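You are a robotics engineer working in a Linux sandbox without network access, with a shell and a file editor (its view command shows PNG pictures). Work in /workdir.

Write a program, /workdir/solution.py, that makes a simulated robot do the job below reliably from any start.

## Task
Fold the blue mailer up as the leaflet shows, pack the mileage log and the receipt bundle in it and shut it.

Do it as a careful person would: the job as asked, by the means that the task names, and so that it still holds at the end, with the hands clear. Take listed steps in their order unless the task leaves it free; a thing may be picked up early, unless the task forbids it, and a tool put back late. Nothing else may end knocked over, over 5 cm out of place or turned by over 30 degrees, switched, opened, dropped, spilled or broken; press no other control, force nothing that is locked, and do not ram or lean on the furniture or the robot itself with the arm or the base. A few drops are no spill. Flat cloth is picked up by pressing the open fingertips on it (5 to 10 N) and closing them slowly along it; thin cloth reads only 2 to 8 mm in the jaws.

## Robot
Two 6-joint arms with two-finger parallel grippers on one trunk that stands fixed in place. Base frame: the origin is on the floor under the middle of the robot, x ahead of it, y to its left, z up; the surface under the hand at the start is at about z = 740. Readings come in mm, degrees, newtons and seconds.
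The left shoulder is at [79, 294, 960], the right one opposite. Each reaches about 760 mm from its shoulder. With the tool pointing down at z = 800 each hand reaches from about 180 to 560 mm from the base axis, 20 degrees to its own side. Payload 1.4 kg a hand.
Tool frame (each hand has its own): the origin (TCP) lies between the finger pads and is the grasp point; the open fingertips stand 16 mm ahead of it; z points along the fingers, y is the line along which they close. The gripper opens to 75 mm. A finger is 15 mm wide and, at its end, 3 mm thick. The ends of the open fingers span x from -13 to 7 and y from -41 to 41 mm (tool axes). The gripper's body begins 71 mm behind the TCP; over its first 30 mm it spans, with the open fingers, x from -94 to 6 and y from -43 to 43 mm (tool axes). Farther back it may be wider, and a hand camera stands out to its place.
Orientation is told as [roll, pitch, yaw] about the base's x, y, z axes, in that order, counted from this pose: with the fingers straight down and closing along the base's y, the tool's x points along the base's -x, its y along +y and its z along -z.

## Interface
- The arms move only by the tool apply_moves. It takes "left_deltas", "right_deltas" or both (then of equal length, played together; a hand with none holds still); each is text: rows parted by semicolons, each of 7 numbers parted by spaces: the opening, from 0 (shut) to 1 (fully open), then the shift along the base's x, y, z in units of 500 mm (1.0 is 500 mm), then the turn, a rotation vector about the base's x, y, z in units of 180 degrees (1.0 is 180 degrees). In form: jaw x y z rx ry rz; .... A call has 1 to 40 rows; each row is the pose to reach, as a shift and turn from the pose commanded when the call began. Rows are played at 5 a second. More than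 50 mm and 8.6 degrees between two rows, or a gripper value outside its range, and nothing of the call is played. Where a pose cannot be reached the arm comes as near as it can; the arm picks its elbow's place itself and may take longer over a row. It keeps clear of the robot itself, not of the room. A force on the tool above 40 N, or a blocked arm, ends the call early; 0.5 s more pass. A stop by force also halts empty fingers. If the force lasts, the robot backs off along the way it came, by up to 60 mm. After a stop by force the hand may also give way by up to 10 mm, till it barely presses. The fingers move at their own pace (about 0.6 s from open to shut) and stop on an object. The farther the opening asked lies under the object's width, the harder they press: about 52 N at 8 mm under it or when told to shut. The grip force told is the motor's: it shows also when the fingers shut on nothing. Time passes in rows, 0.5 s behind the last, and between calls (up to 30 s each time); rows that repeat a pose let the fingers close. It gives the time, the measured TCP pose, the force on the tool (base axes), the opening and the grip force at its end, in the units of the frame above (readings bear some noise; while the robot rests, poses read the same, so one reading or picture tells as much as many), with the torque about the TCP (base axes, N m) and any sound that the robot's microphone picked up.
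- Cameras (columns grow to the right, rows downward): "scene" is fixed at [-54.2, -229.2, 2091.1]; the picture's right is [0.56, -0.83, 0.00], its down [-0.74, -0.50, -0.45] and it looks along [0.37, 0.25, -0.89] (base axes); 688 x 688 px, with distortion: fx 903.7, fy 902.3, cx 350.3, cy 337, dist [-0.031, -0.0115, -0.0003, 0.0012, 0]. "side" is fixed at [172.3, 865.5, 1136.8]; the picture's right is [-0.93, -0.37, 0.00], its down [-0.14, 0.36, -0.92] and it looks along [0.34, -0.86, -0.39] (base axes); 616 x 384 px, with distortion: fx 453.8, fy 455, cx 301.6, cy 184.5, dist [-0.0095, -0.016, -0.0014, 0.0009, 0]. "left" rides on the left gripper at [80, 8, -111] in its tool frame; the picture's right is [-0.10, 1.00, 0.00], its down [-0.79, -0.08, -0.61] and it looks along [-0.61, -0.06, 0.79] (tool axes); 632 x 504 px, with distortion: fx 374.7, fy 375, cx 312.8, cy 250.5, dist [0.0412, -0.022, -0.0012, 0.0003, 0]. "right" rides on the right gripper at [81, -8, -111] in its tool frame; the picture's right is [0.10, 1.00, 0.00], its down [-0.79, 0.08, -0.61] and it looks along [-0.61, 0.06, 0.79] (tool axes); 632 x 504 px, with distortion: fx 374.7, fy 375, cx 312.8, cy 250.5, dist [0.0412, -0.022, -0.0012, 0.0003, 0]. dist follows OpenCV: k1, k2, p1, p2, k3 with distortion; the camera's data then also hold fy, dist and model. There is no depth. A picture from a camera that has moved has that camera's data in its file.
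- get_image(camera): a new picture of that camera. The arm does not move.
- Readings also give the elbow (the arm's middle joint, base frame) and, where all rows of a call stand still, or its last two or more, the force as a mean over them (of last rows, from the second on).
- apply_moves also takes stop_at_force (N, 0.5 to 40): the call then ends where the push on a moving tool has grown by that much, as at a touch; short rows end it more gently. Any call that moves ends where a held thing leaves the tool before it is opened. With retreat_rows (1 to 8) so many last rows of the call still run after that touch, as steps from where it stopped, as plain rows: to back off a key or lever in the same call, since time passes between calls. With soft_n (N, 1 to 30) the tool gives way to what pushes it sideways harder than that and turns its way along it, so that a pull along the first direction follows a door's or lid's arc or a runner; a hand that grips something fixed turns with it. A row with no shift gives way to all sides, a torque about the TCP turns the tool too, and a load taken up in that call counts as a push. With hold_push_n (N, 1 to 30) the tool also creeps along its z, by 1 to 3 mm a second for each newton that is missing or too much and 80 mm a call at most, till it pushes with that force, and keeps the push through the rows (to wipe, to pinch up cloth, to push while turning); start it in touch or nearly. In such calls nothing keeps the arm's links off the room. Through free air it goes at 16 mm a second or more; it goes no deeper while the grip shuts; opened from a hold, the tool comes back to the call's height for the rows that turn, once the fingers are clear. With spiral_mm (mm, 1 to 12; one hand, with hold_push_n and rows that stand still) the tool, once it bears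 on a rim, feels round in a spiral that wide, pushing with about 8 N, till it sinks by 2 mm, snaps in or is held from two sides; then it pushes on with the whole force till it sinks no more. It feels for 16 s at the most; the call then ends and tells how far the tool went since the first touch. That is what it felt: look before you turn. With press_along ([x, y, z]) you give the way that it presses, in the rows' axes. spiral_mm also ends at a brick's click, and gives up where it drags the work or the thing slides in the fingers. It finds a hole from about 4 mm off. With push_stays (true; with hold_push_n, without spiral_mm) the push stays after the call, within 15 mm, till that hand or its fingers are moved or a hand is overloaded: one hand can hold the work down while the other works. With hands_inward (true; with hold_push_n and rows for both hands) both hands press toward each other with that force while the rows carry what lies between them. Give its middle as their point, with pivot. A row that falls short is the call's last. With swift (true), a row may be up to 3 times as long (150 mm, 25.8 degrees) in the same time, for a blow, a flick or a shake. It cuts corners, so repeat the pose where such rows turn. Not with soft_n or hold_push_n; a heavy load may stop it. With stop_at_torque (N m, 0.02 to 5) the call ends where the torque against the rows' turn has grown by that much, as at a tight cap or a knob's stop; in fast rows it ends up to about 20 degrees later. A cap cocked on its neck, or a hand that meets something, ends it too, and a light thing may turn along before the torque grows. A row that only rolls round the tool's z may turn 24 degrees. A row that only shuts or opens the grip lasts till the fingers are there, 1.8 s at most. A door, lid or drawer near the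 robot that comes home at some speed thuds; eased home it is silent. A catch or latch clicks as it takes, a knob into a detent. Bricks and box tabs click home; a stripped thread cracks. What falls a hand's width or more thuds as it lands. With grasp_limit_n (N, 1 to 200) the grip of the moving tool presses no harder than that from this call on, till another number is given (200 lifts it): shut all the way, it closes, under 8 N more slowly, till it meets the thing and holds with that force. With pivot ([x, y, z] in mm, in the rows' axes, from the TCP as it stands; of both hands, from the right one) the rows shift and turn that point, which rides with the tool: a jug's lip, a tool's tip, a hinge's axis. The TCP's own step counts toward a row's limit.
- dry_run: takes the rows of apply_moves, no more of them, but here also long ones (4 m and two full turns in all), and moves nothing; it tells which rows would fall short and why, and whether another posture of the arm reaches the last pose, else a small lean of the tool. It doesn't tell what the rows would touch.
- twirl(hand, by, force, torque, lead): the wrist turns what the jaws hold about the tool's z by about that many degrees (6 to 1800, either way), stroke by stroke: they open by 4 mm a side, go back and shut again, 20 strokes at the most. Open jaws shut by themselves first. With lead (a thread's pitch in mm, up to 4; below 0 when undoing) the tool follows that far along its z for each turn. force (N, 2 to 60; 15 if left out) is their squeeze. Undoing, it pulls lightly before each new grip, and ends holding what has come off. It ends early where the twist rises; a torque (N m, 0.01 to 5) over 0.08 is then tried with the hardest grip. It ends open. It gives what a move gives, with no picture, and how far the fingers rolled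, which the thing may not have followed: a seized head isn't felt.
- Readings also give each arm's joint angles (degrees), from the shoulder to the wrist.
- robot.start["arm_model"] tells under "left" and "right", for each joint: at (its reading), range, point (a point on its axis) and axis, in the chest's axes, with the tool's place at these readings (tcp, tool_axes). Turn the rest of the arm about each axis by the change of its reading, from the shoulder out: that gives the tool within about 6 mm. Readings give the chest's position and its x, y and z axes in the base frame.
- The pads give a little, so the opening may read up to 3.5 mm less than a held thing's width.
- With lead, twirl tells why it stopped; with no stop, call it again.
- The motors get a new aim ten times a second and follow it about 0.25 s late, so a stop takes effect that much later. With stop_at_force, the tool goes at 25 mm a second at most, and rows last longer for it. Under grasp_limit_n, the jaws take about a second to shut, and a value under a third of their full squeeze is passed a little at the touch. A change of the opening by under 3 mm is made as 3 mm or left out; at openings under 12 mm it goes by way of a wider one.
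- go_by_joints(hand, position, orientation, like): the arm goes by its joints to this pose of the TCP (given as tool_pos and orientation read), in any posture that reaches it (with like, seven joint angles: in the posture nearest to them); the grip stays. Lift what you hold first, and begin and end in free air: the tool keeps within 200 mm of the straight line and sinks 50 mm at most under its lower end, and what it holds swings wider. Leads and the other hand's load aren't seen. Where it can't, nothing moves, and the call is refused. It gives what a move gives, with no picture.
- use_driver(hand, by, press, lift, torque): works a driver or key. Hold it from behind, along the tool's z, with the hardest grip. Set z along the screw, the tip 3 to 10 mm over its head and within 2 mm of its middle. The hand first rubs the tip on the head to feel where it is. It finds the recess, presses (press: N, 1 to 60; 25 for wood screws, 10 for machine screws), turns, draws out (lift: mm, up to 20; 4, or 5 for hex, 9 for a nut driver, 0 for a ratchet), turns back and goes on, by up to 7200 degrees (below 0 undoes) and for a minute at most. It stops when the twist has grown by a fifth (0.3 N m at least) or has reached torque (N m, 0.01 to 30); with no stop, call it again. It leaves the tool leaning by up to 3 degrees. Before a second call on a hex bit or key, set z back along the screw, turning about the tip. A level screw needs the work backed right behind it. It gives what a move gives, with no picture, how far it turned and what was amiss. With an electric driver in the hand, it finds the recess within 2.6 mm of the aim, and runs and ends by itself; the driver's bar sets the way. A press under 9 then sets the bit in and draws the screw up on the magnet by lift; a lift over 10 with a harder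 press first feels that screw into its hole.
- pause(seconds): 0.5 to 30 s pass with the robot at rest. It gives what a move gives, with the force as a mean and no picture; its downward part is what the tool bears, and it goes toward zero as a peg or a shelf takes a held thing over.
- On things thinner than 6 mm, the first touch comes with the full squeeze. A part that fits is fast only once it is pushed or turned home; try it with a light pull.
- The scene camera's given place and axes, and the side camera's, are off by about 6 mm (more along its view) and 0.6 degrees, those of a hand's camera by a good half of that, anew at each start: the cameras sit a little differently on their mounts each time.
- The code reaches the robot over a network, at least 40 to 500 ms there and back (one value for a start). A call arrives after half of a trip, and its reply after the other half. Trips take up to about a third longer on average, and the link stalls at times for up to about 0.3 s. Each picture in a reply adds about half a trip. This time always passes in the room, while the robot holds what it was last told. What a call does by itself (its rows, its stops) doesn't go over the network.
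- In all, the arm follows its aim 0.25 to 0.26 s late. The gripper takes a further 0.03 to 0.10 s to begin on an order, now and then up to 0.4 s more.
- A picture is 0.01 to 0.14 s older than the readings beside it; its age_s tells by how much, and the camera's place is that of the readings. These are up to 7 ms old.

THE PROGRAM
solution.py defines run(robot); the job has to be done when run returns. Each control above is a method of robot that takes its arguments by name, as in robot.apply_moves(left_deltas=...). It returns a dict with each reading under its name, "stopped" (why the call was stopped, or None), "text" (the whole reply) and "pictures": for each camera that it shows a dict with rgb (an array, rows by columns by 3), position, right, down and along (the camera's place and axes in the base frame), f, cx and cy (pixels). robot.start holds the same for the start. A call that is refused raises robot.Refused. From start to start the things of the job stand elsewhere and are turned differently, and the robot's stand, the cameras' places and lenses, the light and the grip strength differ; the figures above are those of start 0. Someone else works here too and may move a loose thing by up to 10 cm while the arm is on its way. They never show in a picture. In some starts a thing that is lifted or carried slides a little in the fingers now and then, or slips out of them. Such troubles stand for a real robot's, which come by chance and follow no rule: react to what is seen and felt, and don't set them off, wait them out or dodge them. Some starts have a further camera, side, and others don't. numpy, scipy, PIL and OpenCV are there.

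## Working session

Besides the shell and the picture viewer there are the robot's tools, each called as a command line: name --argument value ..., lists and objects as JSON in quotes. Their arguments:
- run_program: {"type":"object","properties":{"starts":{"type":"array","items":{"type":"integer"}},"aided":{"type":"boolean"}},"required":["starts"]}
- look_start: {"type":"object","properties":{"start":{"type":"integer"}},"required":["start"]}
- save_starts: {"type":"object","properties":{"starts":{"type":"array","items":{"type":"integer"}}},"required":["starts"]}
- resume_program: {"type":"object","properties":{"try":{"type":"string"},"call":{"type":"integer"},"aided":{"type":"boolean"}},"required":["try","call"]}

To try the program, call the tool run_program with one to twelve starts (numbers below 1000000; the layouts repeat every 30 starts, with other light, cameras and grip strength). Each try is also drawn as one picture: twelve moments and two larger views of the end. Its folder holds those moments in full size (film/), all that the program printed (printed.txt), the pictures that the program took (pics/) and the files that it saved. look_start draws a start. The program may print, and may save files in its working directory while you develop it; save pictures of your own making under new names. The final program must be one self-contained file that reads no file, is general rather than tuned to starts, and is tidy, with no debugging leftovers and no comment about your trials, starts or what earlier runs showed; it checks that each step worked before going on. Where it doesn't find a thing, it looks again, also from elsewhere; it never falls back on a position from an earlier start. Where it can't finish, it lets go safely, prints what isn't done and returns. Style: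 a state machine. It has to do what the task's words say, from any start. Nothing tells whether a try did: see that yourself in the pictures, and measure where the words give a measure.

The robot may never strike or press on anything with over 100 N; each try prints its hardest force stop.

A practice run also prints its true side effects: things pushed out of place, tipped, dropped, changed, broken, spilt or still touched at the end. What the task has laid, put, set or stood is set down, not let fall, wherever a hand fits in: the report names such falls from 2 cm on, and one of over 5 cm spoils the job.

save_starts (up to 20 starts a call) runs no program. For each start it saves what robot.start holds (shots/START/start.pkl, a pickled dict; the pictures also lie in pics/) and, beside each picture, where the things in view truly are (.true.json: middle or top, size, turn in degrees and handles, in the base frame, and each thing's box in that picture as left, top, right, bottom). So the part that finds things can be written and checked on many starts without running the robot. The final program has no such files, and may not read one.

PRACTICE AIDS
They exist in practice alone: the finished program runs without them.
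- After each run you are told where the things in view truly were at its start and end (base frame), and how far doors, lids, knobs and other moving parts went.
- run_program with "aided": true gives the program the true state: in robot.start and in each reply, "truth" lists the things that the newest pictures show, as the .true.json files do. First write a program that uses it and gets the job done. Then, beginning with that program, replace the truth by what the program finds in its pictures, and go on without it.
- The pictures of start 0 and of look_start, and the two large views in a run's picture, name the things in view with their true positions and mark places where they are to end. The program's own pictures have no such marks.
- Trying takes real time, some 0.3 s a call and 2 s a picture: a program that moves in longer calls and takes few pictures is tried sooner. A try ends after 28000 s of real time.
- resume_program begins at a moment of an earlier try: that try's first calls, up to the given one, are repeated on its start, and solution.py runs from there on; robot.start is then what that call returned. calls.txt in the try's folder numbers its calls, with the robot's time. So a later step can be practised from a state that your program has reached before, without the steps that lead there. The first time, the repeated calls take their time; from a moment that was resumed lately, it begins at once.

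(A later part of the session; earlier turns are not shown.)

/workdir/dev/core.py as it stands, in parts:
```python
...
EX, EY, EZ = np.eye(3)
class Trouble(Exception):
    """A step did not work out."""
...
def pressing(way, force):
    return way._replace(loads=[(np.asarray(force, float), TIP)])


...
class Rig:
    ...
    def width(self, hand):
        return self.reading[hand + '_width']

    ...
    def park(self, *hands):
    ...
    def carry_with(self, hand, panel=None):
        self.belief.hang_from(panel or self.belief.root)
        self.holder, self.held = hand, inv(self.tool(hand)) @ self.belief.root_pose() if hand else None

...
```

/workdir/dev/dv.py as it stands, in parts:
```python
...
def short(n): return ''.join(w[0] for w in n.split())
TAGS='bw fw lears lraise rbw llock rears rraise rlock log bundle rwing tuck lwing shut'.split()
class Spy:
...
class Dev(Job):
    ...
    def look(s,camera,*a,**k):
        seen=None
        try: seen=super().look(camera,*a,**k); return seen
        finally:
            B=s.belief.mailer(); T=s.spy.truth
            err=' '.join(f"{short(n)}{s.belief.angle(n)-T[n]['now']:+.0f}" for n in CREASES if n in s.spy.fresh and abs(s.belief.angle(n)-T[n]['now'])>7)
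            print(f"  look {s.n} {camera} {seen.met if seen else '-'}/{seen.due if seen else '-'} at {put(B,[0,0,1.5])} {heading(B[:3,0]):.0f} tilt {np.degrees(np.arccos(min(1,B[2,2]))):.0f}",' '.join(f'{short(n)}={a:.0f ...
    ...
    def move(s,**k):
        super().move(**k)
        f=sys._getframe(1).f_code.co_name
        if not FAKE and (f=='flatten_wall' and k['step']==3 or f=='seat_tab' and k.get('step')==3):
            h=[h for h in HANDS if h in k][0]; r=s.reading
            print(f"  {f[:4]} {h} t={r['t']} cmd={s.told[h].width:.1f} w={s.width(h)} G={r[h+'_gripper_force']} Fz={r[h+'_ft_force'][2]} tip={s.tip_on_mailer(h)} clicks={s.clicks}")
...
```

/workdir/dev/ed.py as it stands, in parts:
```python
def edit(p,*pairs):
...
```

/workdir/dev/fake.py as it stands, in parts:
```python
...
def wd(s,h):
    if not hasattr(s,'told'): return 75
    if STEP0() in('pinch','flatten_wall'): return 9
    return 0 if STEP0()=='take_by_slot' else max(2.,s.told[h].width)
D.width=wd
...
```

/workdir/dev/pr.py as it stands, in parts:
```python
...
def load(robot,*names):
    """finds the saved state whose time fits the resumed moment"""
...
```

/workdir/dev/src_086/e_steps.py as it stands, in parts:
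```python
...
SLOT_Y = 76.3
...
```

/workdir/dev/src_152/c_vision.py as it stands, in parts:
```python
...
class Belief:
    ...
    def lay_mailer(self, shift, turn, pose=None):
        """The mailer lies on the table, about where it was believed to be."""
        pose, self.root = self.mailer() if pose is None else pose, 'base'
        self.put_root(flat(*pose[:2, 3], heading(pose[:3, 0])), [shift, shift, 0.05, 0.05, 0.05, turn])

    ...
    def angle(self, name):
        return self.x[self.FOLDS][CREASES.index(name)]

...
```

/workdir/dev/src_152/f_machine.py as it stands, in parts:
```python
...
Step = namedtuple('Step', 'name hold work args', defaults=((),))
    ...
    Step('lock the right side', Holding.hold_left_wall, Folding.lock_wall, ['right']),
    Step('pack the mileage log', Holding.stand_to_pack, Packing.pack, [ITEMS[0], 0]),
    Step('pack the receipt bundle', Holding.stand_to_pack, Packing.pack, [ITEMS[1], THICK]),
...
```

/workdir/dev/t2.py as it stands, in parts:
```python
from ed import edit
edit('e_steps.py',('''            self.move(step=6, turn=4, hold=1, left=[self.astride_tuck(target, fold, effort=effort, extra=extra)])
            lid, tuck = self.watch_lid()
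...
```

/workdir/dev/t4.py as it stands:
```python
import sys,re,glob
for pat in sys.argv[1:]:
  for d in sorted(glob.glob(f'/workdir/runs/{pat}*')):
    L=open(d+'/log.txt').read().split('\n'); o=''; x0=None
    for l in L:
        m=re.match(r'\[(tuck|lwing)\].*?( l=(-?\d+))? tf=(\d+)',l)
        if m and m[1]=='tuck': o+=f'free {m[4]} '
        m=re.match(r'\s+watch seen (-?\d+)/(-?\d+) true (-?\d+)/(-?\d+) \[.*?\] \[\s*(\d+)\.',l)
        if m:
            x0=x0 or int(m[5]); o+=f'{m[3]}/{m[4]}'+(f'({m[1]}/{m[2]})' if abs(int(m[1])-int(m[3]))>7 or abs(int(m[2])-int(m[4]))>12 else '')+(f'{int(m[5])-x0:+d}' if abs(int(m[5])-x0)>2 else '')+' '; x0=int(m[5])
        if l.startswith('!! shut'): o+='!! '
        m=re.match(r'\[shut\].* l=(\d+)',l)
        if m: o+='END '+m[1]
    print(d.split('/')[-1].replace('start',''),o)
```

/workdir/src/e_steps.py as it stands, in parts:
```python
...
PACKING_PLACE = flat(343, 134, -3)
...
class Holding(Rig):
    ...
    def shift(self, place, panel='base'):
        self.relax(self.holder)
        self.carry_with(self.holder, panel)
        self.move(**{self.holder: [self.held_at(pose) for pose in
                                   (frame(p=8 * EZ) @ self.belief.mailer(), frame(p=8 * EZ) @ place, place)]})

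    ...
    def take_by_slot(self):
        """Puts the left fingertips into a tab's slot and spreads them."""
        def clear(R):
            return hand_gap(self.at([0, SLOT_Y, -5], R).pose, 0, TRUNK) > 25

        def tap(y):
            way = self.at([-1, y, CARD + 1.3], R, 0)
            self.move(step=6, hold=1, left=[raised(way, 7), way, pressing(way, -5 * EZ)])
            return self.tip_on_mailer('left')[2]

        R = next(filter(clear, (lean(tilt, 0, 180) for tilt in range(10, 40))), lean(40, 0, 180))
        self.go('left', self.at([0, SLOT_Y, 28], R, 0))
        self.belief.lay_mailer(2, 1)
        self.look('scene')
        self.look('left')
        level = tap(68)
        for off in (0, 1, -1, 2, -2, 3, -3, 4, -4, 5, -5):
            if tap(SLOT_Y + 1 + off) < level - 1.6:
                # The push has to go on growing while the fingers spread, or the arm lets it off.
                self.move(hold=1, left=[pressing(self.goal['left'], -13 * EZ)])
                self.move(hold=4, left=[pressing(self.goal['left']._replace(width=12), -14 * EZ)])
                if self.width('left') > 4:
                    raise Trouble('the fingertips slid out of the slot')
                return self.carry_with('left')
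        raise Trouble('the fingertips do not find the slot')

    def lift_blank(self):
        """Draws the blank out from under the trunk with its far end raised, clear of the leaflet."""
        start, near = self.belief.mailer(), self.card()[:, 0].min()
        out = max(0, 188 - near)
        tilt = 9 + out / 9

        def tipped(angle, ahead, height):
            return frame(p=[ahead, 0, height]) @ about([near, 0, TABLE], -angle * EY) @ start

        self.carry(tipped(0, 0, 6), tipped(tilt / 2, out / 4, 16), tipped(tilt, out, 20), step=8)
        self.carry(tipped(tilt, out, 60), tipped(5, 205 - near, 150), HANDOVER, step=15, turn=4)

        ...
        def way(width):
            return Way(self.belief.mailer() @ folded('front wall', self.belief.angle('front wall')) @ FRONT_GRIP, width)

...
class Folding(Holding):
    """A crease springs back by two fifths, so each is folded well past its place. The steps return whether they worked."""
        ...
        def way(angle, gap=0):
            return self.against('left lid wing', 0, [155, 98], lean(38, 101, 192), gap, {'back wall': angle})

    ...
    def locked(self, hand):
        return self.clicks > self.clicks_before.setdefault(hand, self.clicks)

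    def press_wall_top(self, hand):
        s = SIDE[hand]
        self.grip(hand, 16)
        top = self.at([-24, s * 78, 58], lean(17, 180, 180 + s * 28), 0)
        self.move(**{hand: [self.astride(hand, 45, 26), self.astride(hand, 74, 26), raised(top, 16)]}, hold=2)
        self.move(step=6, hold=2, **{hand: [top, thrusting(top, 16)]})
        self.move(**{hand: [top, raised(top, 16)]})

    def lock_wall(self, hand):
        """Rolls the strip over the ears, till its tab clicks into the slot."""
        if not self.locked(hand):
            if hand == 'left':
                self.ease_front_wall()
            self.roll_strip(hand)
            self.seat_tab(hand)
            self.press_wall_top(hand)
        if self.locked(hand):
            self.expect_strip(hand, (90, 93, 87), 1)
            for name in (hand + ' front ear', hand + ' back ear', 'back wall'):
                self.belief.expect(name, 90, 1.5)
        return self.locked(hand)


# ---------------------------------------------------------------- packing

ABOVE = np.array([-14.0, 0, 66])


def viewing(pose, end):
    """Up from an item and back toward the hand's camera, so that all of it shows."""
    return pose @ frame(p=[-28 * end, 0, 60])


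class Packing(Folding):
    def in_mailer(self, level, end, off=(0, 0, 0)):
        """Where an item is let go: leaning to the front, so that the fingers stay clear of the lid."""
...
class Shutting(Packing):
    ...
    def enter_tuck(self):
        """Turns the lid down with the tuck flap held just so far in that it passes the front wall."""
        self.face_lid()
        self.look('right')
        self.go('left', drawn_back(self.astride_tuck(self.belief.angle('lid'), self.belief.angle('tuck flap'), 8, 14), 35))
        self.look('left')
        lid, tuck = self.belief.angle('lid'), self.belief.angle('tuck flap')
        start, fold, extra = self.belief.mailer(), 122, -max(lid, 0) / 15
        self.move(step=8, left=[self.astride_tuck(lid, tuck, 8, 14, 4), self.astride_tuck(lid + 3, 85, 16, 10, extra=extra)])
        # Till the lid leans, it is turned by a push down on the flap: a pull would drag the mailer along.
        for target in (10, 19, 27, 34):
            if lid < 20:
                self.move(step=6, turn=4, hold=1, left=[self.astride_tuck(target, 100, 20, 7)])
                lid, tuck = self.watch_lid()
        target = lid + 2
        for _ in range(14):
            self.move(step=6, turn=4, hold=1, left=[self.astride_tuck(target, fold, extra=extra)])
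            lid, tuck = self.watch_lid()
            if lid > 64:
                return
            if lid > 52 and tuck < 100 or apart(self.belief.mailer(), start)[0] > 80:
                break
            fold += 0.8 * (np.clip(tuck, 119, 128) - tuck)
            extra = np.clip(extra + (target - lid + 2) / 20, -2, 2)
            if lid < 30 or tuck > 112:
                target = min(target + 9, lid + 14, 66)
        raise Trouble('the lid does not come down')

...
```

View /workdir/pics/v.png

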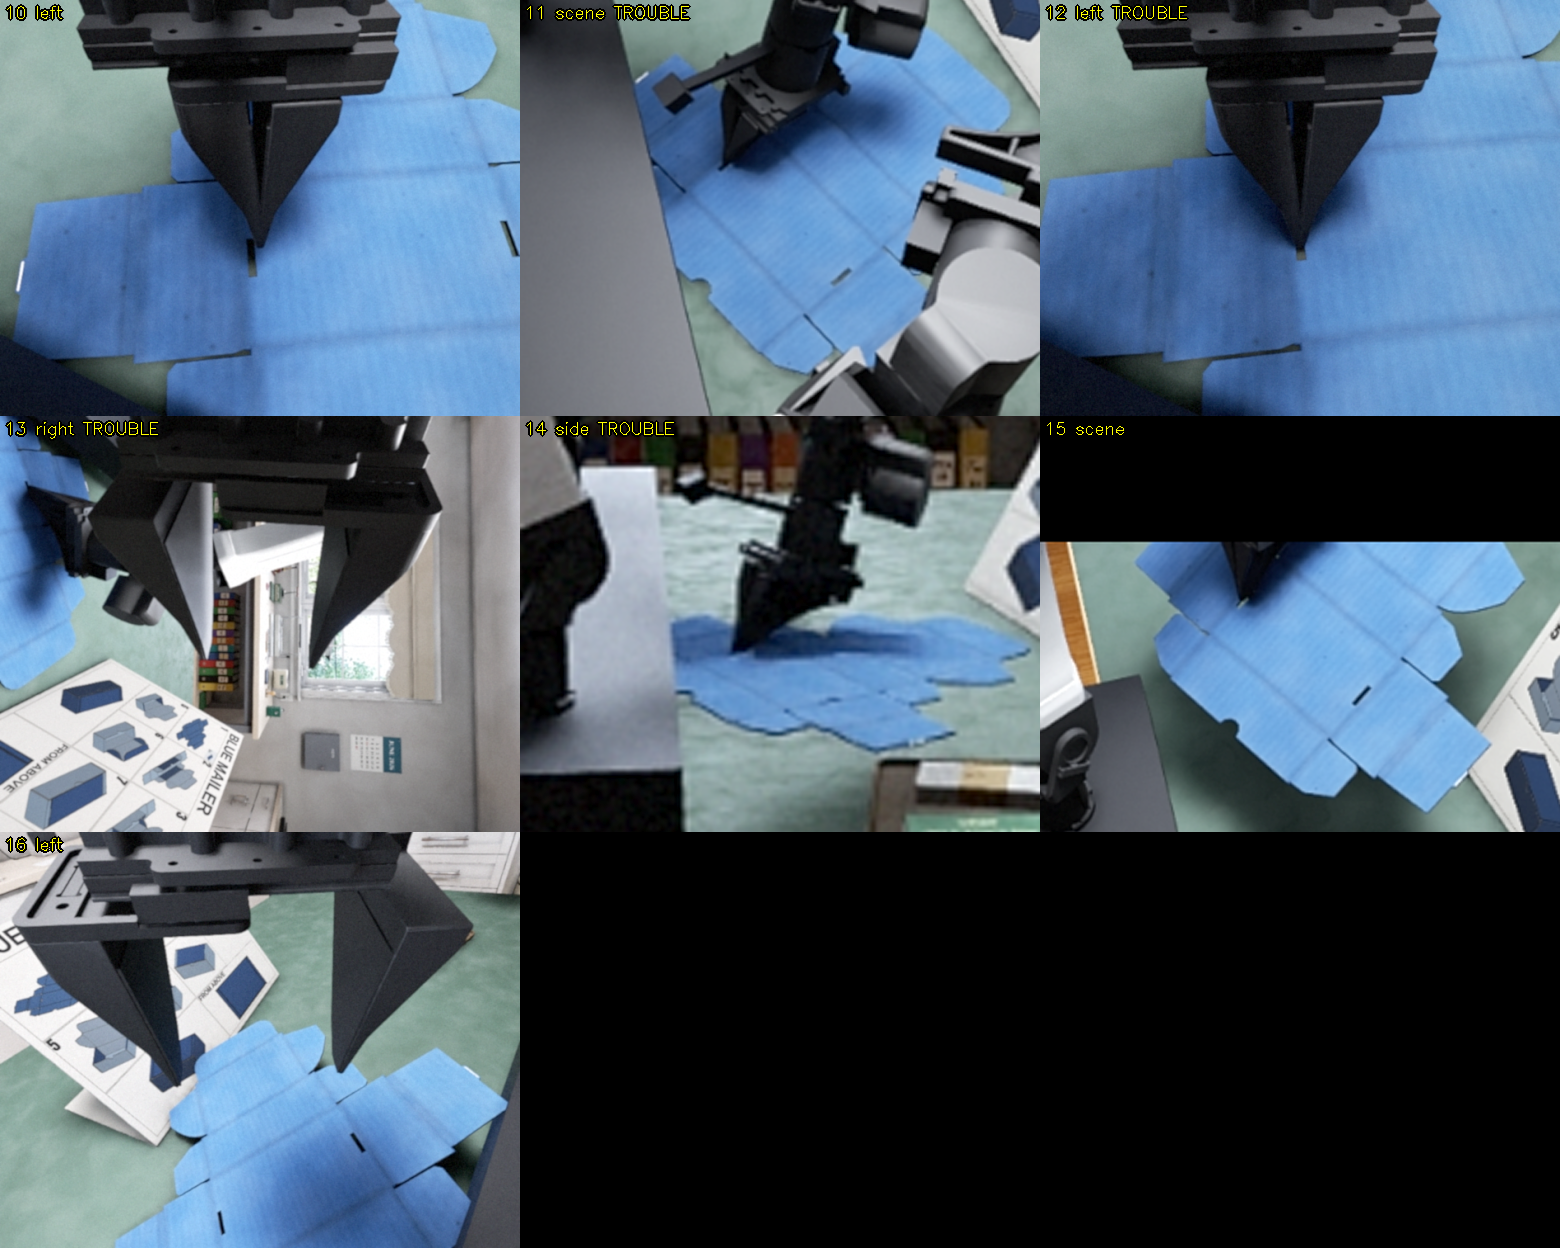

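```bash
cd /workdir; cat dev/pr.py; cat dev/ed.py; cat dev/allfake.sh; for n in 53 59 62 61; do r=$(ls -d runs/1[45]2_start$n); echo == $r; grep -B6 -A6 '^!! \(rears\|rwing\|tuck\)' $r/log.txt | cut -c1-250 | grep -v '^CP\|TROUBLE' | sed 's/fw=[0-9]* bw=[0-9]* //g; s/lfe=[0-9]* lbe=[0-9]* low=[0-9]* lwt=[0-9]* liw=[0-9]*//g'; done
```

```text
from dv import *
def tab(g,hand):
    T=g.spy.truth; a={n:T[n]['now'] for n in CREASES if n in T}; s=SIDE[hand]
    P=unfolded(a)[hand+' inner wall']; p=put(P,[0,s*(STRIP_END+3.5),1.5])
    f=lambda n:('%5.1f'%T[n]['now'] if n in T else '  ?  ')+(' ' if n in g.seen else '*')
    return 'fw %s bw %s ow %s wt %s iw %s'%tuple(f(n) for n in('front wall','back wall',hand+' outer wall',hand+' wall top',hand+' inner wall'))+' tab y %.1f z %.1f'%(s*p[1],p[2])
def show(g,tag,hand):
    g.seen=set()
    for c in('left','right'):
        g.peek(c); g.seen|=set(g.spy.fresh)
    B=g.belief.mailer(); r=g.reading
    print(f'{tag:9}',tab(g,hand),'| tip',put(inv(B)@g.tool(hand),TIP),'F',B[:3,:3].T@np.array(r.get(hand+'_mean force',r[hand+'_ft_force'])),'w',g.width(hand),'G',r[hand+'_gripper_force'])
def load(robot,*names):
    """finds the saved state whose time fits the resumed moment"""
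    best=None
    for f in sorted(sum((glob.glob(f'/workdir/runs/{n}*/state_*.pkl') for n in names),[])):
        d=pickle.load(open(f,'rb'))[0]
        e=abs(d['reading']['t']-robot.start['t'])+sum(norm(np.subtract(d['reading'][h+'_tool_pos'],robot.start.get(h+'_tool_pos',d['reading'][h+'_tool_pos']))) for h in HANDS)
        if best is None or e<best[0]: best=(e,f)
    run,tag=best[1].split('/')[-2],best[1].split('state_')[1][:-4]; print('loaded',run,tag,round(best[0],1))
    return Dev.load(robot,run,tag)
def watch(g,*cams):
    play=g.play
    def f(rows):
        r=play(rows); h=list(rows[0])
        g.snap(f"{sys._getframe(2).f_code.co_name}<{sys._getframe(3).f_code.co_name} {h} n={len(rows)} "+' '.join(f"{g.tool(k)[:3,3]} z{g.tool(k)[:3,2]} w{g.width(k)}" for k in h),*cams); return r
    g.play=f
def edit(p,*pairs):
    p='/workdir/src/'+p; s=open(p).read()
    for a,b in pairs:
        if isinstance(a,tuple):
            assert s.count(a[0])==1,(p,a,s.count(a[0])); i=s.index(a[0]); j=s.index(a[1],i) if a[1] else len(s); s=s[:i]+b+s[j:]
        else:
            assert s.count(a)==1,(p,a,s.count(a)); s=s.replace(a,b)
    open(p,'w').write(s)
#!/bin/bash
one(){ echo "$1: $(python3 fake.py $1 2>&1 | grep -v '^  \|^Traceback\|^cpu\| t=[0-9]' | uniq | tail -${T:-8} | cut -c1-130 | tr '\n' '|')"; }
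export -f one; echo ${@:-$(seq 0 29)} | tr ' ' '\n' | xargs -P2 -I{} bash -c 'one {}' | sort -n
== runs/142_start53
  look 34 scene 126/141 at [357.9 253.3 741.5] -21 tilt 0  rbe=-32 | TRUE box [367, 256, 742] -21 tilt 0 l=-2  rbe=-32 
  look 35 right 57/59 at [351.8 257.5 741.5] -22 tilt 0  rbe=-33 | TRUE box [367, 256, 742] -21 tilt 0  rbe=-32 
  look 36 right 96/106 at [356.7 252.6 741.5] -21 tilt 0  rbe=42 | TRUE box [366, 257, 741] -21 tilt 0 fw=88  rbe=44 
  look 37 right 78/96 at [355.2 252.  741.5] -22 tilt 0  rbe=45 | TRUE box [366, 257, 741] -21 tilt 0  
  look 38 right 89/114 at [358.9 255.2 741.5] -21 tilt 0  rfe=88 rbe=43 | TRUE box [368, 256, 741] -20 tilt 0 fw=90  rfe=92 rbe=43 
!! rears work work>work call 162 snap 39
Trouble in trying to turn in the right ears: the check fails
  look 43 right 88/102 at [359.6 254.1 741.5] -21 tilt 0  rfe=89 rbe=43 | TRUE box [368, 256, 741] -21 tilt 0 lfe=90 low=90 lwt=92 liw=88 rfe=92 rbe=43 
  look 44 right 72/90 at [360.1 254.5 741.5] -21 tilt 0  rfe=89 rbe=89 | TRUE box [368, 256, 741] -20 tilt 0 fw=90  rfe=92 rbe=92 
== runs/152_start59
  look 34 scene 149/153 at [359.  252.1 741.5] -22 tilt 0  rbe=-38 | TRUE box [356, 257, 743] -20 tilt 2 l=-1 lfe=89 lbe=89 llw=3 low=90 lwt=93 liw=88 rbe=-36 
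  look 35 right 53/64 at [357.1 261.6 741.5] -23 tilt 0  rbe=-39 | TRUE box [356, 257, 743] -20 tilt 2 lfe=89 lbe=89 llw=3 low=90 lwt=93 liw=88 rbe=-36 
  look 36 right 99/110 at [360.9 252.1 741.5] -22 tilt 0  rbe=41 | TRUE box [357, 257, 743] -20 tilt 2 fw=88 lfe=89 lbe=89 llw=3 low=90 lwt=93 liw=88 rbe=42 
  look 37 right 73/88 at [360.5 252.5 741.5] -21 tilt 0  rbe=42 | TRUE box [357, 257, 743] -20 tilt 2 lfe=89 lbe=89 llw=3 low=90 lwt=93 liw=88 
  look 38 right 102/118 at [369.6 254.3 741.5] -21 tilt 0  rfe=94 rbe=42 | TRUE box [363, 259, 742] -19 tilt 1 fw=90 lfe=90 lbe=90 llw=3 low=90 lwt=93 liw=88 rfe=95 rbe=42 
!! rears work work>work call 163 snap 39
Trouble in trying to turn in the right ears: the check fails
  look 43 right 95/104 at [369.1 253.2 741.5] -21 tilt 0  rfe=94 rbe=42 | TRUE box [363, 259, 742] -19 tilt 1 lfe=90 llw=2 low=90 lwt=93 liw=88 rfe=95 rbe=42 
  look 44 right 81/90 at [370.5 253.6 741.5] -21 tilt 0  rfe=92 rbe=89 | TRUE box [363, 259, 742] -19 tilt 1 fw=90 lfe=90 lbe=90 llw=2 low=90 lwt=93 liw=88 rfe=95 rbe=93 
== runs/152_start62
  look 34 scene 130/152 at [359.5 253.7 741.5] -22 tilt 0  rbe=-36 | TRUE box [362, 249, 741] -23 tilt 0 l=-2 lfe=90 lbe=90 llw=-1 low=90 lwt=92 liw=88 rbe=-34 
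  look 35 right 57/58 at [355.6 264.3 741.5] -24 tilt 0  rbe=-36 | TRUE box [362, 249, 741] -23 tilt 0 lfe=90 lbe=90 llw=-1 low=90 lwt=92 liw=88 rbe=-34 
  look 36 right 103/115 at [357.9 255.7 741.5] -22 tilt 0  rbe=44 | TRUE box [362, 250, 741] -23 tilt 0 fw=89 lfe=90 lbe=90 llw=-1 low=90 lwt=92 liw=88 rbe=45 
  look 37 right 63/80 at [358.1 256.2 741.5] -22 tilt 0  rbe=45 | TRUE box [362, 250, 741] -23 tilt 0 lfe=90 lbe=90 llw=-1 low=90 lwt=92 liw=88 
  look 38 right 93/112 at [361.3 258.2 741.5] -22 tilt 0  rfe=91 rbe=44 | TRUE box [363, 250, 741] -22 tilt 0 fw=90 lfe=90 lbe=90 llw=-1 low=90 lwt=92 liw=88 rfe=94 rbe=45 
!! rears work work>work call 160 snap 39
Trouble in trying to turn in the right ears: the check fails
  look 43 right 74/89 at [361.8 256.8 741.5] -22 tilt 0  rfe=91 rbe=45 | TRUE box [363, 250, 741] -22 tilt 0 fw=90 lfe=90 llw=-1 low=90 lwt=92 liw=88 rfe=94 rbe=45 
  look 44 right 80/97 at [361.7 256.9 741.5] -22 tilt 0  rfe=91 rbe=89 | TRUE box [363, 250, 741] -22 tilt 0 fw=90 lfe=90 lbe=90 llw=-1 low=90 lwt=92 liw=88 rfe=94 rbe=93 
== runs/152_start61
  look 66 scene 59/69 at [343.7 132.8 741.5] -3 tilt 0  rfe=90 rbe=90 row=90 rwt=93 riw=87 | TRUE box [339, 129, 741] -3 tilt 0 l=-1  rwt=95 
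  look 67 scene 45/52 at [343.7 131.8 741.5] -2 tilt 0  rfe=90 rbe=90 row=91 rwt=93 riw=87 | TRUE box [339, 129, 741] -3 tilt 0 l=-1  rwt=95 
  look 68 left 57/60 at [343.5 131.7 741.5] -2 tilt 0  rfe=90 rbe=90 row=91 rwt=93 riw=87 | TRUE box [339, 129, 741] -3 tilt 0 l=-1  rwt=95 
  look 69 right 54/57 at [343.6 132.9 739.8] -2 tilt 1  rfe=90 rbe=90 row=91 rwt=93 riw=87 | TRUE box [338, 129, 741] -3 tilt 0  rwt=95 
  look 70 right 65/74 at [344.7 134.7 740.4] -3 tilt 1  rfe=90 rbe=90 rlw=68 row=91 rwt=93 riw=87 | TRUE box [338, 129, 742] -3 tilt 0 bw=90  rbe=89 rlw=93 rwt=95 | ERR r
!! rwing work work>work call 265 snap 71
Trouble in trying to fold the right wing: the check fails
  look 75 right 62/76 at [344.9 135.2 740.2] -3 tilt 1  rfe=90 rbe=90 rlw=71 row=90 rwt=93 riw=87 | TRUE box [339, 129, 742] -3 tilt 0 lfe=89 low=90 lwt=92 liw=87 rbe=89 rlw=93 rwt=95 | ERR rl
  look 76 right 66/76 at [345.1 135.1 740.5] -3 tilt 1  rfe=90 rbe=90 rlw=92 row=89 rwt=93 riw=87 | TRUE box [339, 129, 741] -3 tilt 0 bw=90  rbe=89 rlw=95 rwt=95 
[rwing] t=595 box [339, 129, 742] -3 tilt 0 bw=90  rbe=89 rlw=95 rwt=95
  look 78 right 53/55 at [344.8 135.  740.6] -3 tilt 0  rfe=90 rbe=90 rlw=93 row=89 rwt=93 riw=87 | TRUE box [339, 129, 741] -3 tilt 0 lfe=89 low=90 lwt=92 liw=87 rbe=89 rlw=95 rwt=95 
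!! tuck work work>work>fold_tuck>push_round call 305 snap 79
Trouble in trying to fold the tuck flap: the tuck flap does not fold
  look 83 right 59/60 at [354.6 134.3 742.4] 0 tilt 1 tf=16  rfe=90 rbe=90 rlw=93 row=90 rwt=93 riw=87 | TRUE box [347, 128, 743] 0 tilt 1 tf=16 lfe=89 low=90 lwt=92 liw=87 rlw=95 rwt=95 riw=8
  look 84 right 81/83 at [348.5 134.3 741. ] -2 tilt 0 tf=63  rfe=90 rbe=90 rlw=93 row=90 rwt=93 riw=87 | TRUE box [343, 130, 741] -3 tilt 0 tf=63 lfe=89 low=90 lwt=92 liw=87 rlw=95 rwt=95 riw
```

```bash
cd /workdir; python3 dev/t4.py 142_ 152_ 153 154 155 156
```

```text
142_33 free 51 13/103 15/108 21/109 19/121-3 29/124(17/124) 34/123(25/124) 43/122 54/121 63/119 72/118 END 92
142_35 free 42 15/95 28/92 40/99 46/101+19 57/73(37/152)+40 58/70(41/136) 60/70(48/131) 65/70 !! !! END 53
142_39 free 56 14/96 20/113 30/120 42/125 51/126+3 58/125+7 62/123+12 65/122+7 END 92
142_45 free 43 14/94 15/115 17/127 22/131 26/134 35/132 51/126-6 63/122-7 END 92
142_47 free 65 13/101 19/103 20/120 31/120 41/120 50/120 60/120 69/120 END 92
142_48 free 54 15/99 25/100 31/117 37/127 46/127 55/127 63/126 68/125 END 92
142_49 free 58 16/98 22/99 30/116 41/117 50/118+3 59/116+5 65/112+9 70/110+12 END 92
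142_50 free 61 12/101 18/102 18/120 20/133-6 26/134 34/131-5 45/130-8 60/126-9 70/122-7 END 92
142_51 free 53 14/95 10/125-3 17/134 25/134 32/134 46/131 58/130 69/127 END 92
142_52 free 35 23/79(22/92) 43/80+5 55/55(43/152)+37 58/53(32/136) 61/52(32/134) 64/52(45/128) 70/52(56/126) 76/52(62/131) 77/52(65/125) !! !! !! !! !! 
142_53 free 58 15/99 22/100 26/121 36/121 46/121 55/121 64/121 71/119+3 END 92
142_54 free 54 14/98 15/120 21/126 31/126 41/126 50/125 61/124 67/123 END 92
152_55 free 55 15/97 23/98 26/114 36/122 46/122 56/122 62/120+5 69/117+10 END 92
152_56 free 59 14/100 16/104 16/120-4 22/126 32/126 42/125 53/124 63/123 68/122 END 92
152_57 free 67 12/104 12/124 20/127 30/130 33/129 43/129 58/124 72/118+3 END 92
152_58 free 64 12/104 15/106 19/109 15/129-4 24/131 33/131 41/130-3 55/126-6 66/123-5 70/122-3 END 92
152_59 free 60 13/103 15/108 12/125 19/131 20/131-6 24/130-10 30/128-12 38/127-14 51/124-14 62/121-12 68/118-9 END 92
152_60 free 61 12/102 11/129-3 17/132 26/132 36/131 50/130 61/128 69/127 END 92
152_61 free 63 9/107 14/111 18/113 15/131-5 23/132 33/132 43/130 55/128-3 67/126 !! END 92
152_62 free 58 14/99(22/81) 11/133(19/116) 10/141(19/129) 12/141 2/140(20/133)-37 !! 6/112(16/92)+32 6/137(16/124) 8/141(19/128) 13/143(23/128) 16/143 4/140(21/139)-46 !! 8/110(15/93)+44 8/135(17/123) 9/139(21/126) 12/141(24/128) 16/141-6 5/138(45/118)-49 !! !! !! 
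152_63 free 60 12/102 20/103 20/121 28/127 38/127 48/127 56/127 66/126 END 92
152_64 
152_65 free 64 !! 14/101(19/85) 10/132(14/117) !! 7/109(15/98)-5 6/134(15/123) 9/137(21/125) 12/140 8/141-26 2/139(18/139)-38 !! 6/111+64 9/117 5/134-7 11/138 9/138-13 9/138-20 9/138-27 !! 4/114+67 9/116 12/120 5/134-5 11/137 10/141-13 8/140-20 -1/138(20/137)-45 !! 
152_66 free 68 11/105(21/88) 10/135(19/117) !! 5/113(16/95)-7 6/135(16/122) 8/139(19/126) 11/141(21/130)-4 12/141(27/136)-15 !! !! 5/113+26 10/117 12/121-5 5/133-4 11/134-4 11/137(26/108)-12 14/143(27/127) 20/143 7/140(18/143)-44 !! !! 
153_62 14/100 23/101 27/102 36/118 47/124 56/125 62/123+3 69/121+5 END 92
154_66 11/105 13/109 18/112 18/127-4 26/130 35/129 45/129 57/127 69/124 END 92
155_65 12/103 14/109 19/111 15/133-5 24/136 32/136 44/134 56/132-4 66/130 END 91
156_59 13/104 20/104 26/104 31/122 42/124 51/124 60/124 END 92
```

```bash
cd /workdir/dev; python3 - <<'E'
from ed import edit
edit('e_steps.py',
(("        level = tap(68)\n","    def lift_blank"),'''        level = tap(68)
        for off in (0, 1, -1, 2, -2, 3, -3, 4, -4, 5, -5):
            if tap(SLOT_Y + 1 + off) < level - 1.6:
                return self.spread_in_slot(self.goal['left'])
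        raise Trouble('the fingertips do not find the slot')

    def spread_in_slot(self, way):
        """The push has to go on growing while the fingers spread, or the arm lets it off. A jolt may cut this short."""
        for _ in range(3):
            with contextlib.suppress(Trouble):
                self.move(hold=1, left=[pressing(way, -13 * EZ)])
                self.move(hold=4, left=[pressing(way._replace(width=12), -14 * EZ)])
                break
        if self.width('left') > 4:
            raise Trouble('the fingertips slid out of the slot')
        self.carry_with('left')

'''),
("            if lid < 20:\n","            if lid < 23:\n"),
("""        return self.locked(hand)


# ---------------------------------------------------------------- packing""","""        return self.locked(hand)

    def press_left_side(self):
        \"\"\"Holding the mailer by the left wall may have drawn its tab up in the slot.\"\"\"
        self.shift(PACKING_PLACE)
        self.hold = None
        self.carry_with(None)
        self.belief.lay_mailer(3, 2)
        self.press_wall_top('left')
        self.park('left')
        self.look('scene')
        return self.belief.angle('left outer wall') > 80


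# ---------------------------------------------------------------- packing"""))
edit('f_machine.py',("    Step('pack the mileage log'","    Step('press the left side home', Holding.hold_left_wall, Folding.press_left_side),\n    Step('pack the mileage log'"))
E
sed -i "s/rraise rlock log bundle/rraise rlock home log bundle/" dv.py; python3 mk.py; python3 fake.py 3 | tail -5 | cut -c1-200; cat ../src/c_vision.py | sed -n 150,370p
```

```text
!! bw take_hold take_hold>hold_base>take_by_slot>spread_in_slot call 2 snap 1
TROUBLE t=222  L [-1.  77.3  4.3] q[  3  47 101  39  89  17]: b=0f low=0f gap 259
Trouble in trying to fold up the back wall: the fingertips slid out of the slot
Not done: fold up the back wall, fold up the front wall, turn in the left ears, raise the left side, right the back wall, lock the left side, turn in the right ears, raise the right side, lock the rig
cpu 1.5
    return max(masks, key=lambda lid: blue_surplus(picture, masks[lid] > shut) - 25 * (lid < 90))


# ---------------------------------------------------------------- what the robot believes

Edges = namedtuple('Edges', 'panel world pixels normals gradient')


class Sighting(namedtuple('Sighting', 'due met')):
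    def worth(self):
        return self.met - 0.5 * (self.due - self.met)

    def share(self):
        return self.met / max(self.due, 1)

    def fails(self):
        return self.met < 0.45 * self.due - 8


class Belief:
    """A Kalman filter over the arms' and cameras' errors, the mailer's place and its fold angles."""

    OFFSETS = {'left': slice(0, 6), 'right': slice(15, 21)}
    FOOT = {'left': slice(6, 9), 'right': slice(21, 24)}
    MOUNT = {'left': slice(9, 15), 'right': slice(24, 30), 'scene': slice(30, 36)}
    PLACE, FOLDS = slice(36, 42), slice(42, 42 + len(CREASES))

    def __init__(self, arms):
        self.arms = arms
        per_arm = [2.2] * 6 + [3] * 3 + [3, 3, 8] + [0.3] * 3
        spread = np.array(per_arm * 2 + [6, 6, 18, 0.5, 0.5, 0.5] + [1] * 6 + [0.1] * len(CREASES))
        self.x, self.cov = np.zeros(len(spread)), np.diag(spread ** 2.0)
        self.anchor, self.root, self.last_joints = np.eye(4), 'base', {}
        self.slack = np.full(len(CREASES), 0.1)  # by how much each fold may change unseen

    def copy(self):
        twin = copy.copy(self)
        twin.x, twin.cov, twin.slack = self.x.copy(), self.cov.copy(), self.slack.copy()
        return twin

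    def root_pose(self):
        change = self.x[self.PLACE]
        return frame(rot(change[3:]) @ self.anchor[:3, :3], self.anchor[:3, 3] + change[:3])

    def mailer(self):
        return self.root_pose() @ inv(unfolded(self.angles())[self.root])

    def put_root(self, pose, spread=None):
        self.anchor, self.x[self.PLACE] = pose, 0
        if spread is not None:
            self.cov[self.PLACE], self.cov[:, self.PLACE] = 0, 0
            self.loosen(self.PLACE, spread)

    def hang_from(self, name):
        """From now on the other panels' places follow from this one's."""
        self.put_root(self.mailer() @ unfolded(self.angles())[name])
        self.root = name

    def lay_mailer(self, shift, turn, pose=None):
        """The mailer lies on the table, about where it was believed to be."""
        pose, self.root = self.mailer() if pose is None else pose, 'base'
        self.put_root(flat(*pose[:2, 3], heading(pose[:3, 0])), [shift, shift, 0.05, 0.05, 0.05, turn])

    def angles(self):
        return dict(zip(CREASES, self.x[self.FOLDS]))

    def angle(self, name):
        return self.x[self.FOLDS][CREASES.index(name)]

    def expect(self, name, angle, spread):
        i = self.FOLDS.start + CREASES.index(name)
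        self.x[i], self.cov[i], self.cov[:, i] = angle, 0, 0
        self.cov[i, i], self.slack[CREASES.index(name)] = spread ** 2, spread

    def loosen(self, part, spread):
        self.cov[part, part] += np.diag(np.square(spread))

    def tool(self, hand, joints):
        return frame(p=self.x[self.FOOT[hand]]) @ self.arms[hand].forward(joints + self.x[self.OFFSETS[hand]])

    def joints_for(self, hand, pose, near):
        offsets = self.x[self.OFFSETS[hand]]
        q, error = self.arms[hand].solve(frame(p=-self.x[self.FOOT[hand]]) @ pose, near + offsets)
        return q - offsets, error

    def mount_error(self, name):
        error = self.x[self.MOUNT[name]]
        return frame(rot(error[3:]), error[:3])

    def camera(self, picture):
        if picture.name in HANDS:
            return self.tool(picture.name, picture.joints) @ picture.mount @ self.mount_error(picture.name)
        return picture.pose @ self.mount_error(picture.name)

    def update(self, J, residual, noise):
        gain = self.cov @ J.T @ inv(J @ self.cov @ J.T + np.eye(len(J)) * noise ** 2)
        self.x = self.x + gain @ residual
        self.cov = self.cov - gain @ J @ self.cov

    def see_fingertips(self, picture):
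        part = self.MOUNT[picture.name]
        for tip, pixel in find_fingertips(picture, picture.mount @ self.mount_error(picture.name)):
            def shown(error):
                return picture.project(put(inv(picture.mount @ frame(rot(error[3:]), error[:3])), tip))
            J, error = np.zeros((2, len(self.x))), self.x[part]
            J[:, part] = np.array([(shown(error + 0.01 * e) - shown(error)) / 0.01 for e in np.eye(6)]).T
            miss = pixel - shown(error)
            if miss @ inv(J @ self.cov @ J.T + np.eye(2)) @ miss < 16:
                self.update(J, miss, 1.0)

    def edges(self, picture, camera, mailer, angles):
        """The edges that should show as the end of a blue face."""
        poses = {name: mailer @ pose for name, pose in unfolded(angles).items()}
        stack, eye = np.array([poses[name] for name in NAMES])[EDGE_PANEL], camera[:3, 3]
        middle = np.einsum('nij,nj->ni', stack[:, :3, :3], EDGE_PLACE) + stack[:, :3, 3]
        out = np.einsum('nij,nj->ni', stack[:, :3, :3], EDGE_OUT)
        sight = unit(eye - middle)
        facing = np.sum(stack[:, :3, 2] * sight, 1)
        face = stack[:, :3, 2] * np.sign(facing)[:, None]
        rounded = unit(np.cross(sight, np.cross(out, face)))
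        world, back = middle + np.where(EDGE_CUT[:, None], face, rounded) * CARD / 2, inv(camera)
        local = put(back, world)
        pixels = picture.project(local)
        motion = np.stack([picture.project(local + 0.1 * back[:3, k]) - pixels for k in range(3)], -1) / 0.1
        along = np.einsum('nij,nj->ni', motion, np.cross(face, out))
        normals = unit(along[:, ::-1] * [-1, 1] + 1e-9)
        gradient = np.einsum('ni,nij->nj', normals, motion)
        sign = np.sign(np.sum(gradient * out, 1))[:, None]
        normals, gradient = normals * sign, gradient * sign
        cut_shows = EDGE_CUT & (-CARD * np.sum(gradient * face, 1) > 2)
        clear = first_hit(poses, eye, middle - 1.5 * out)[1] == EDGE_PANEL
        share, _ = first_hit(poses, eye, world + np.where(EDGE_CUT[:, None], 4 * unit(gradient), 0))
        ok = clear & (np.isinf(share) | cut_shows & (share > 1.02)) & (np.abs(facing) > 0.15)
        ok &= (local[:, 2] > 30) & picture.shows(pixels)
        return Edges(EDGE_PANEL[ok], world[ok], pixels[ok], normals[ok], gradient[ok]), poses

    def edge_jacobian(self, picture, camera, edges, poses):
        """How far each edge moves along its normal, in pixels, with each part of the state."""
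        J = np.zeros((len(edges.panel), len(self.x)))

        def turning(points, axes):
            return np.radians(np.einsum('nk,njk->nj', edges.gradient, np.cross(axes, edges.world[:, None] - points)))

        J[:, self.MOUNT[picture.name]] = -np.c_[edges.gradient @ camera[:3, :3], turning(camera[:3, 3], camera[:3, :3].T)]
        if picture.name in HANDS:
            _, points, axes = self.arms[picture.name].chain(picture.joints + self.x[self.OFFSETS[picture.name]])
            J[:, self.OFFSETS[picture.name]] = -turning(points, axes)
            J[:, self.FOOT[picture.name]] = -edges.gradient
        J[:, self.PLACE] = np.c_[edges.gradient, turning(poses[self.root][:3, 3], np.eye(3))]
        hinges = np.array([put(poses[name], PANELS[name].hinge) for name in CREASES])
        axes = np.array([poses[name][:3, :3] @ np.cross(PANELS[name].out, EZ) for name in CREASES])
        J[:, self.FOLDS] = turning(hinges, axes) * (CARRIED[edges.panel] - CARRIED[NAMES.index(self.root)])
        return J

    def fit(self, picture, reach, nudge=0):
        """Fits the mailer's edges to a picture. Returns how many edge points were due and how many were met."""
        if picture.name in HANDS:
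            moved = np.abs(picture.joints - self.last_joints.get(picture.name, picture.joints))
            self.loosen(self.OFFSETS[picture.name], 0.04 + 0.15 * np.tanh(moved / 15))
            self.last_joints = {**self.last_joints, picture.name: picture.joints}
        prior, weight = self.x, inv(self.cov)
        self.x = prior + nudge
        for limit in reach * np.array([1, 0.8, 0.6, 0.45, 0.3, 0.2, 0.15, 0.1, 0.1]):
            camera = self.camera(picture)
            edges, poses = self.edges(picture, camera, self.mailer(), self.angles())
            if len(edges.panel) < 10:
                self.x = prior
                return Sighting(0, 0)
            J = self.edge_jacobian(picture, camera, edges, poses)
            radii = np.clip(2.5 * np.sqrt(np.sum(J @ self.cov * J, 1)), 4, max(limit, 4))
            offsets, found = find_edges(picture.blue, edges.pixels, edges.normals, radii)
            found &= picture.shows(edges.pixels + offsets[:, None] * edges.normals)
            step, scale = np.zeros(len(prior)), np.maximum(1, radii / 5)
            for _ in range(4):
                w = found / (1 + ((offsets - J @ step) / scale) ** 2) / (1.5 * scale) ** 2
                cov = inv(weight + J.T @ (J * w[:, None]))
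                step = cov @ (J.T @ (w * offsets) + weight @ (prior - self.x))
            self.x = self.x + step
        self.cov = (cov + cov.T) / 2
        self.put_root(self.root_pose())
        return Sighting(len(found), np.sum(found & (np.abs(offsets - J @ step) < 2)))

    def overlap(self, picture):
        """The square centimetres of the mailer's outline that are blue in a picture, less those that are not."""
        seen_from = inv(self.camera(picture)) @ self.mailer()
        return blue_surplus(picture, silhouette(picture, seen_from, self.angles())) * (seen_from[2, 3] / picture.focal[0] / 10) ** 2

    def first_fit(self, picture):
        """For a camera that may be far off: the best of fits from many beginnings, and how well it does."""
        nudges = np.random.default_rng(0).multivariate_normal(0 * self.x, self.cov, 30, method='eigh')
        fits = []
        for nudge in [0, *nudges]:
            rival = self.copy()
            fits.append((rival, rival.fit(picture, 45, nudge)))
            if fits[-1][1].share() > 0.85:
                break
        return max(fits, key=lambda fit: fit[1].worth())

    def rivals(self, guesses):
        """This belief, some in which everything has shifted, and one for each guess at a fold angle."""
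        yield self.copy()
        aloft = self.mailer()[2, 3] > TABLE + 5
        for shift, guess in [(5, None)] + [(3, guess) for guess in guesses] + [(14, None)]:
            rival = self.copy()
            rival.loosen(self.PLACE, shift * np.array([1, 1, aloft, 0.6 * aloft, 0.6 * aloft, 0.6]))
            rival.loosen(self.FOLDS, self.slack)
            if guess:
                rival.expect(*guess, 7)
            yield rival

    def after(self, picture, reach, guesses=()):
        """The belief that explains a picture best, and how well it does."""
        self.loosen(self.FOLDS, self.slack / 4)
        best, best_seen = None, None
        for rival in self.rivals(guesses):
            seen = rival.fit(picture, reach if best is None else 1.4 * reach)
            if best is None or seen.worth() > best_seen.worth() + 3 + 0.04 * seen.due:
                best, best_seen = rival, seen
            if not guesses and seen.met >= 0.85 * seen.due:
                break
        return best, best_seen
```

```bash
cd /workdir/dev; grep -n "take_by_slot" fake.py; sed -i "s/'take_by_slot'/'spread_in_slot'/" fake.py; grep -n "slot" fake.py; python3 fake.py 3 | tail -4 | cut -c1-200
```

```text
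51:    return 0 if STEP0()=='take_by_slot' else max(2.,s.told[h].width)
51:    return 0 if STEP0()=='spread_in_slot' else max(2.,s.told[h].width)
lwing t=692  L [ 35.9 115.8 130.8] q[-20  39 102  65  43  56]:   R [-46.5 -42.   11. ] q[ 59  51  86  35  83 -27]: fw=-2f rlw=3b gap 39
shut t=758 gap 555
The mailer is folded, packed and shut.
cpu 7.1
```

```bash
cd /workdir; cat > dev/exp.py <<'E'
from pr import *
def run(robot):
    g=load(robot,'152_')
    if len(g.plan)>10: g.plan=list(PLAN); g.until='bw'; g.run(g.take_hold)
    else:
        g.plan=PLAN[8:]; g.until='home'; g.run(g.work)
E
grep '^CP pre_rlock' runs/152_start66/log.txt
```

```text
CP pre_rlock call 173 t 455.7
```

resume_program --try "152_start64" --call 21 --aided true

```text
start 64: the program ran to its end; ended at 145 s after 42 calls; force stops 0; side effects: records box is still touched; records box front is still touched; picture: runs/157_start64/film.png
truly, at the start (base frame, mm): blue mailer middle [269.0, 81.0, 741.0], turned -62.0 degrees; mileage log middle [377.0, -315.0, 752.0], turned 174.0 degrees; blue mailer inside top [272.0, 83.0, 743.0], turned -62.0 degrees; receipt bundle middle [394.0, -216.0, 752.0], turned 165.0 degrees; records tray middle [385.0, -266.0, 745.0], turned 170.0 degrees; blue mailer front wall middle [204.0, 46.0, 741.0], turned to 0.0 degrees (shut 90.0, open 0.0); blue mailer back wall middle [334.0, 117.0, 741.0], turned to -0.0 degrees (shut 90.0, open 0.0); blue mailer right inner wall middle [351.0, -70.0, 741.0], turned to -0.0 degrees (shut 90.0, open 0.0); blue mailer right outer wall middle [322.0, -16.0, 741.0], turned to -0.0 degrees (shut 90.0, open 0.0); blue mailer left outer wall middle [216.0, 179.0, 741.0], turned to -0.0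 degrees (shut 90.0, open 0.0); blue mailer right front ear middle [253.0, -41.0, 741.0], turned to -0.0 degrees (shut 90.0, open 0.0); blue mailer left front ear middle [158.0, 135.0, 741.0], turned to -0.0 degrees (shut 90.0, open 0.0); blue mailer right back ear middle [380.0, 28.0, 741.0], turned to 0.0 degrees (shut 90.0, open 0.0); blue mailer left back ear middle [285.0, 204.0, 741.0], turned to 0.0 degrees (shut 90.0, open 0.0); blue mailer right wall top middle [336.0, -43.0, 741.0], turned to -0.0 degrees (shut 90.0, open 0.0); blue mailer left wall top middle [202.0, 206.0, 741.0], turned to -0.0 degrees (shut 90.0, open 0.0)
truly, at the end (base frame, mm): blue mailer middle [429.0, 35.0, 964.0], turned -65.0 degrees; mileage log middle [377.0, -315.0, 752.0], turned 174.0 degrees; blue mailer inside top [433.0, 37.0, 964.0], turned -65.0 degrees; receipt bundle middle [394.0, -216.0, 752.0], turned 165.0 degrees; blue mailer front wall middle [382.0, -9.0, 1000.0], turned to 0.0 degrees (shut 90.0, open 0.0); blue mailer back wall middle [480.0, 62.0, 960.0], turned to 82.3 degrees (shut 90.0, open 0.0); blue mailer left front ear middle [346.0, 71.0, 1048.0], turned to 0.0 degrees (shut 90.0, open 0.0); blue mailer right front ear middle [420.0, -87.0, 951.0], turned to 0.0 degrees (shut 90.0, open 0.0); blue mailer left outer wall middle [387.0, 123.0, 1018.0], turned to -0.4 degrees (shut 90.0, open 0.0); blue mailer right outer wall middle [470.0, -53.0, 910.0], turned to -0.4 degrees (shut 90.0, open 0.0); blue mailer left back ear middle [449.0, 145.0, 999.0], turned to -35.4 degrees (shut 90.0, open 0.0); blue mailer left wall top middle [376.0, 147.0, 1033.0], turned to -0.0 degrees (shut 90.0, open 0.0); blue mailer lid middle [534.0, 58.0, 1007.0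], turned to -0.3 degrees (shut 90.0, open 0.0); blue mailer right back ear middle [520.0, -7.0, 906.0], turned to -35.1 degrees (shut 90.0, open 0.0); blue mailer right wall top middle [482.0, -77.0, 895.0], turned to -0.0 degrees (shut 90.0, open 0.0); blue mailer left lid wing middle [500.0, 131.0, 1052.0], turned to 0.0 degrees (shut 90.0, open 0.0)
truly, parts that move: blue mailer front wall turns from 90 (shut) to 0 (open) degrees: 0 at the start, 0 to 0 on the way, 0 at the end; blue mailer back wall turns from 90 (shut) to 0 (open) degrees: -0 at the start, -0.4 to 154.2 on the way, 82.3 at the end; blue mailer right inner wall turns from 90 (shut) to 0 (open) degrees: -0 at the start, -0 to -0 on the way, -0 at the end; blue mailer right outer wall turns from 90 (shut) to 0 (open) degrees: -0 at the start, -0.4 to -0 on the way, -0.4 at the end; blue mailer left outer wall turns from 90 (shut) to 0 (open) degrees: -0 at the start, -0.4 to -0 on the way, -0.4 at the end; blue mailer right front ear turns from 90 (shut) to 0 (open) degrees: -0 at the start, -0 to -0 on the way, 0 at the end; blue mailer left front ear turns from 90 (shut) to 0 (open) degrees: -0 at the start, -0 to -0 on the way, 0 at the end; blue mailer right back ear turns from 90 (shut) to 0 (open) degrees: 0 at the start, -60.3 to 0 on the way, -35.1 at the end
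```

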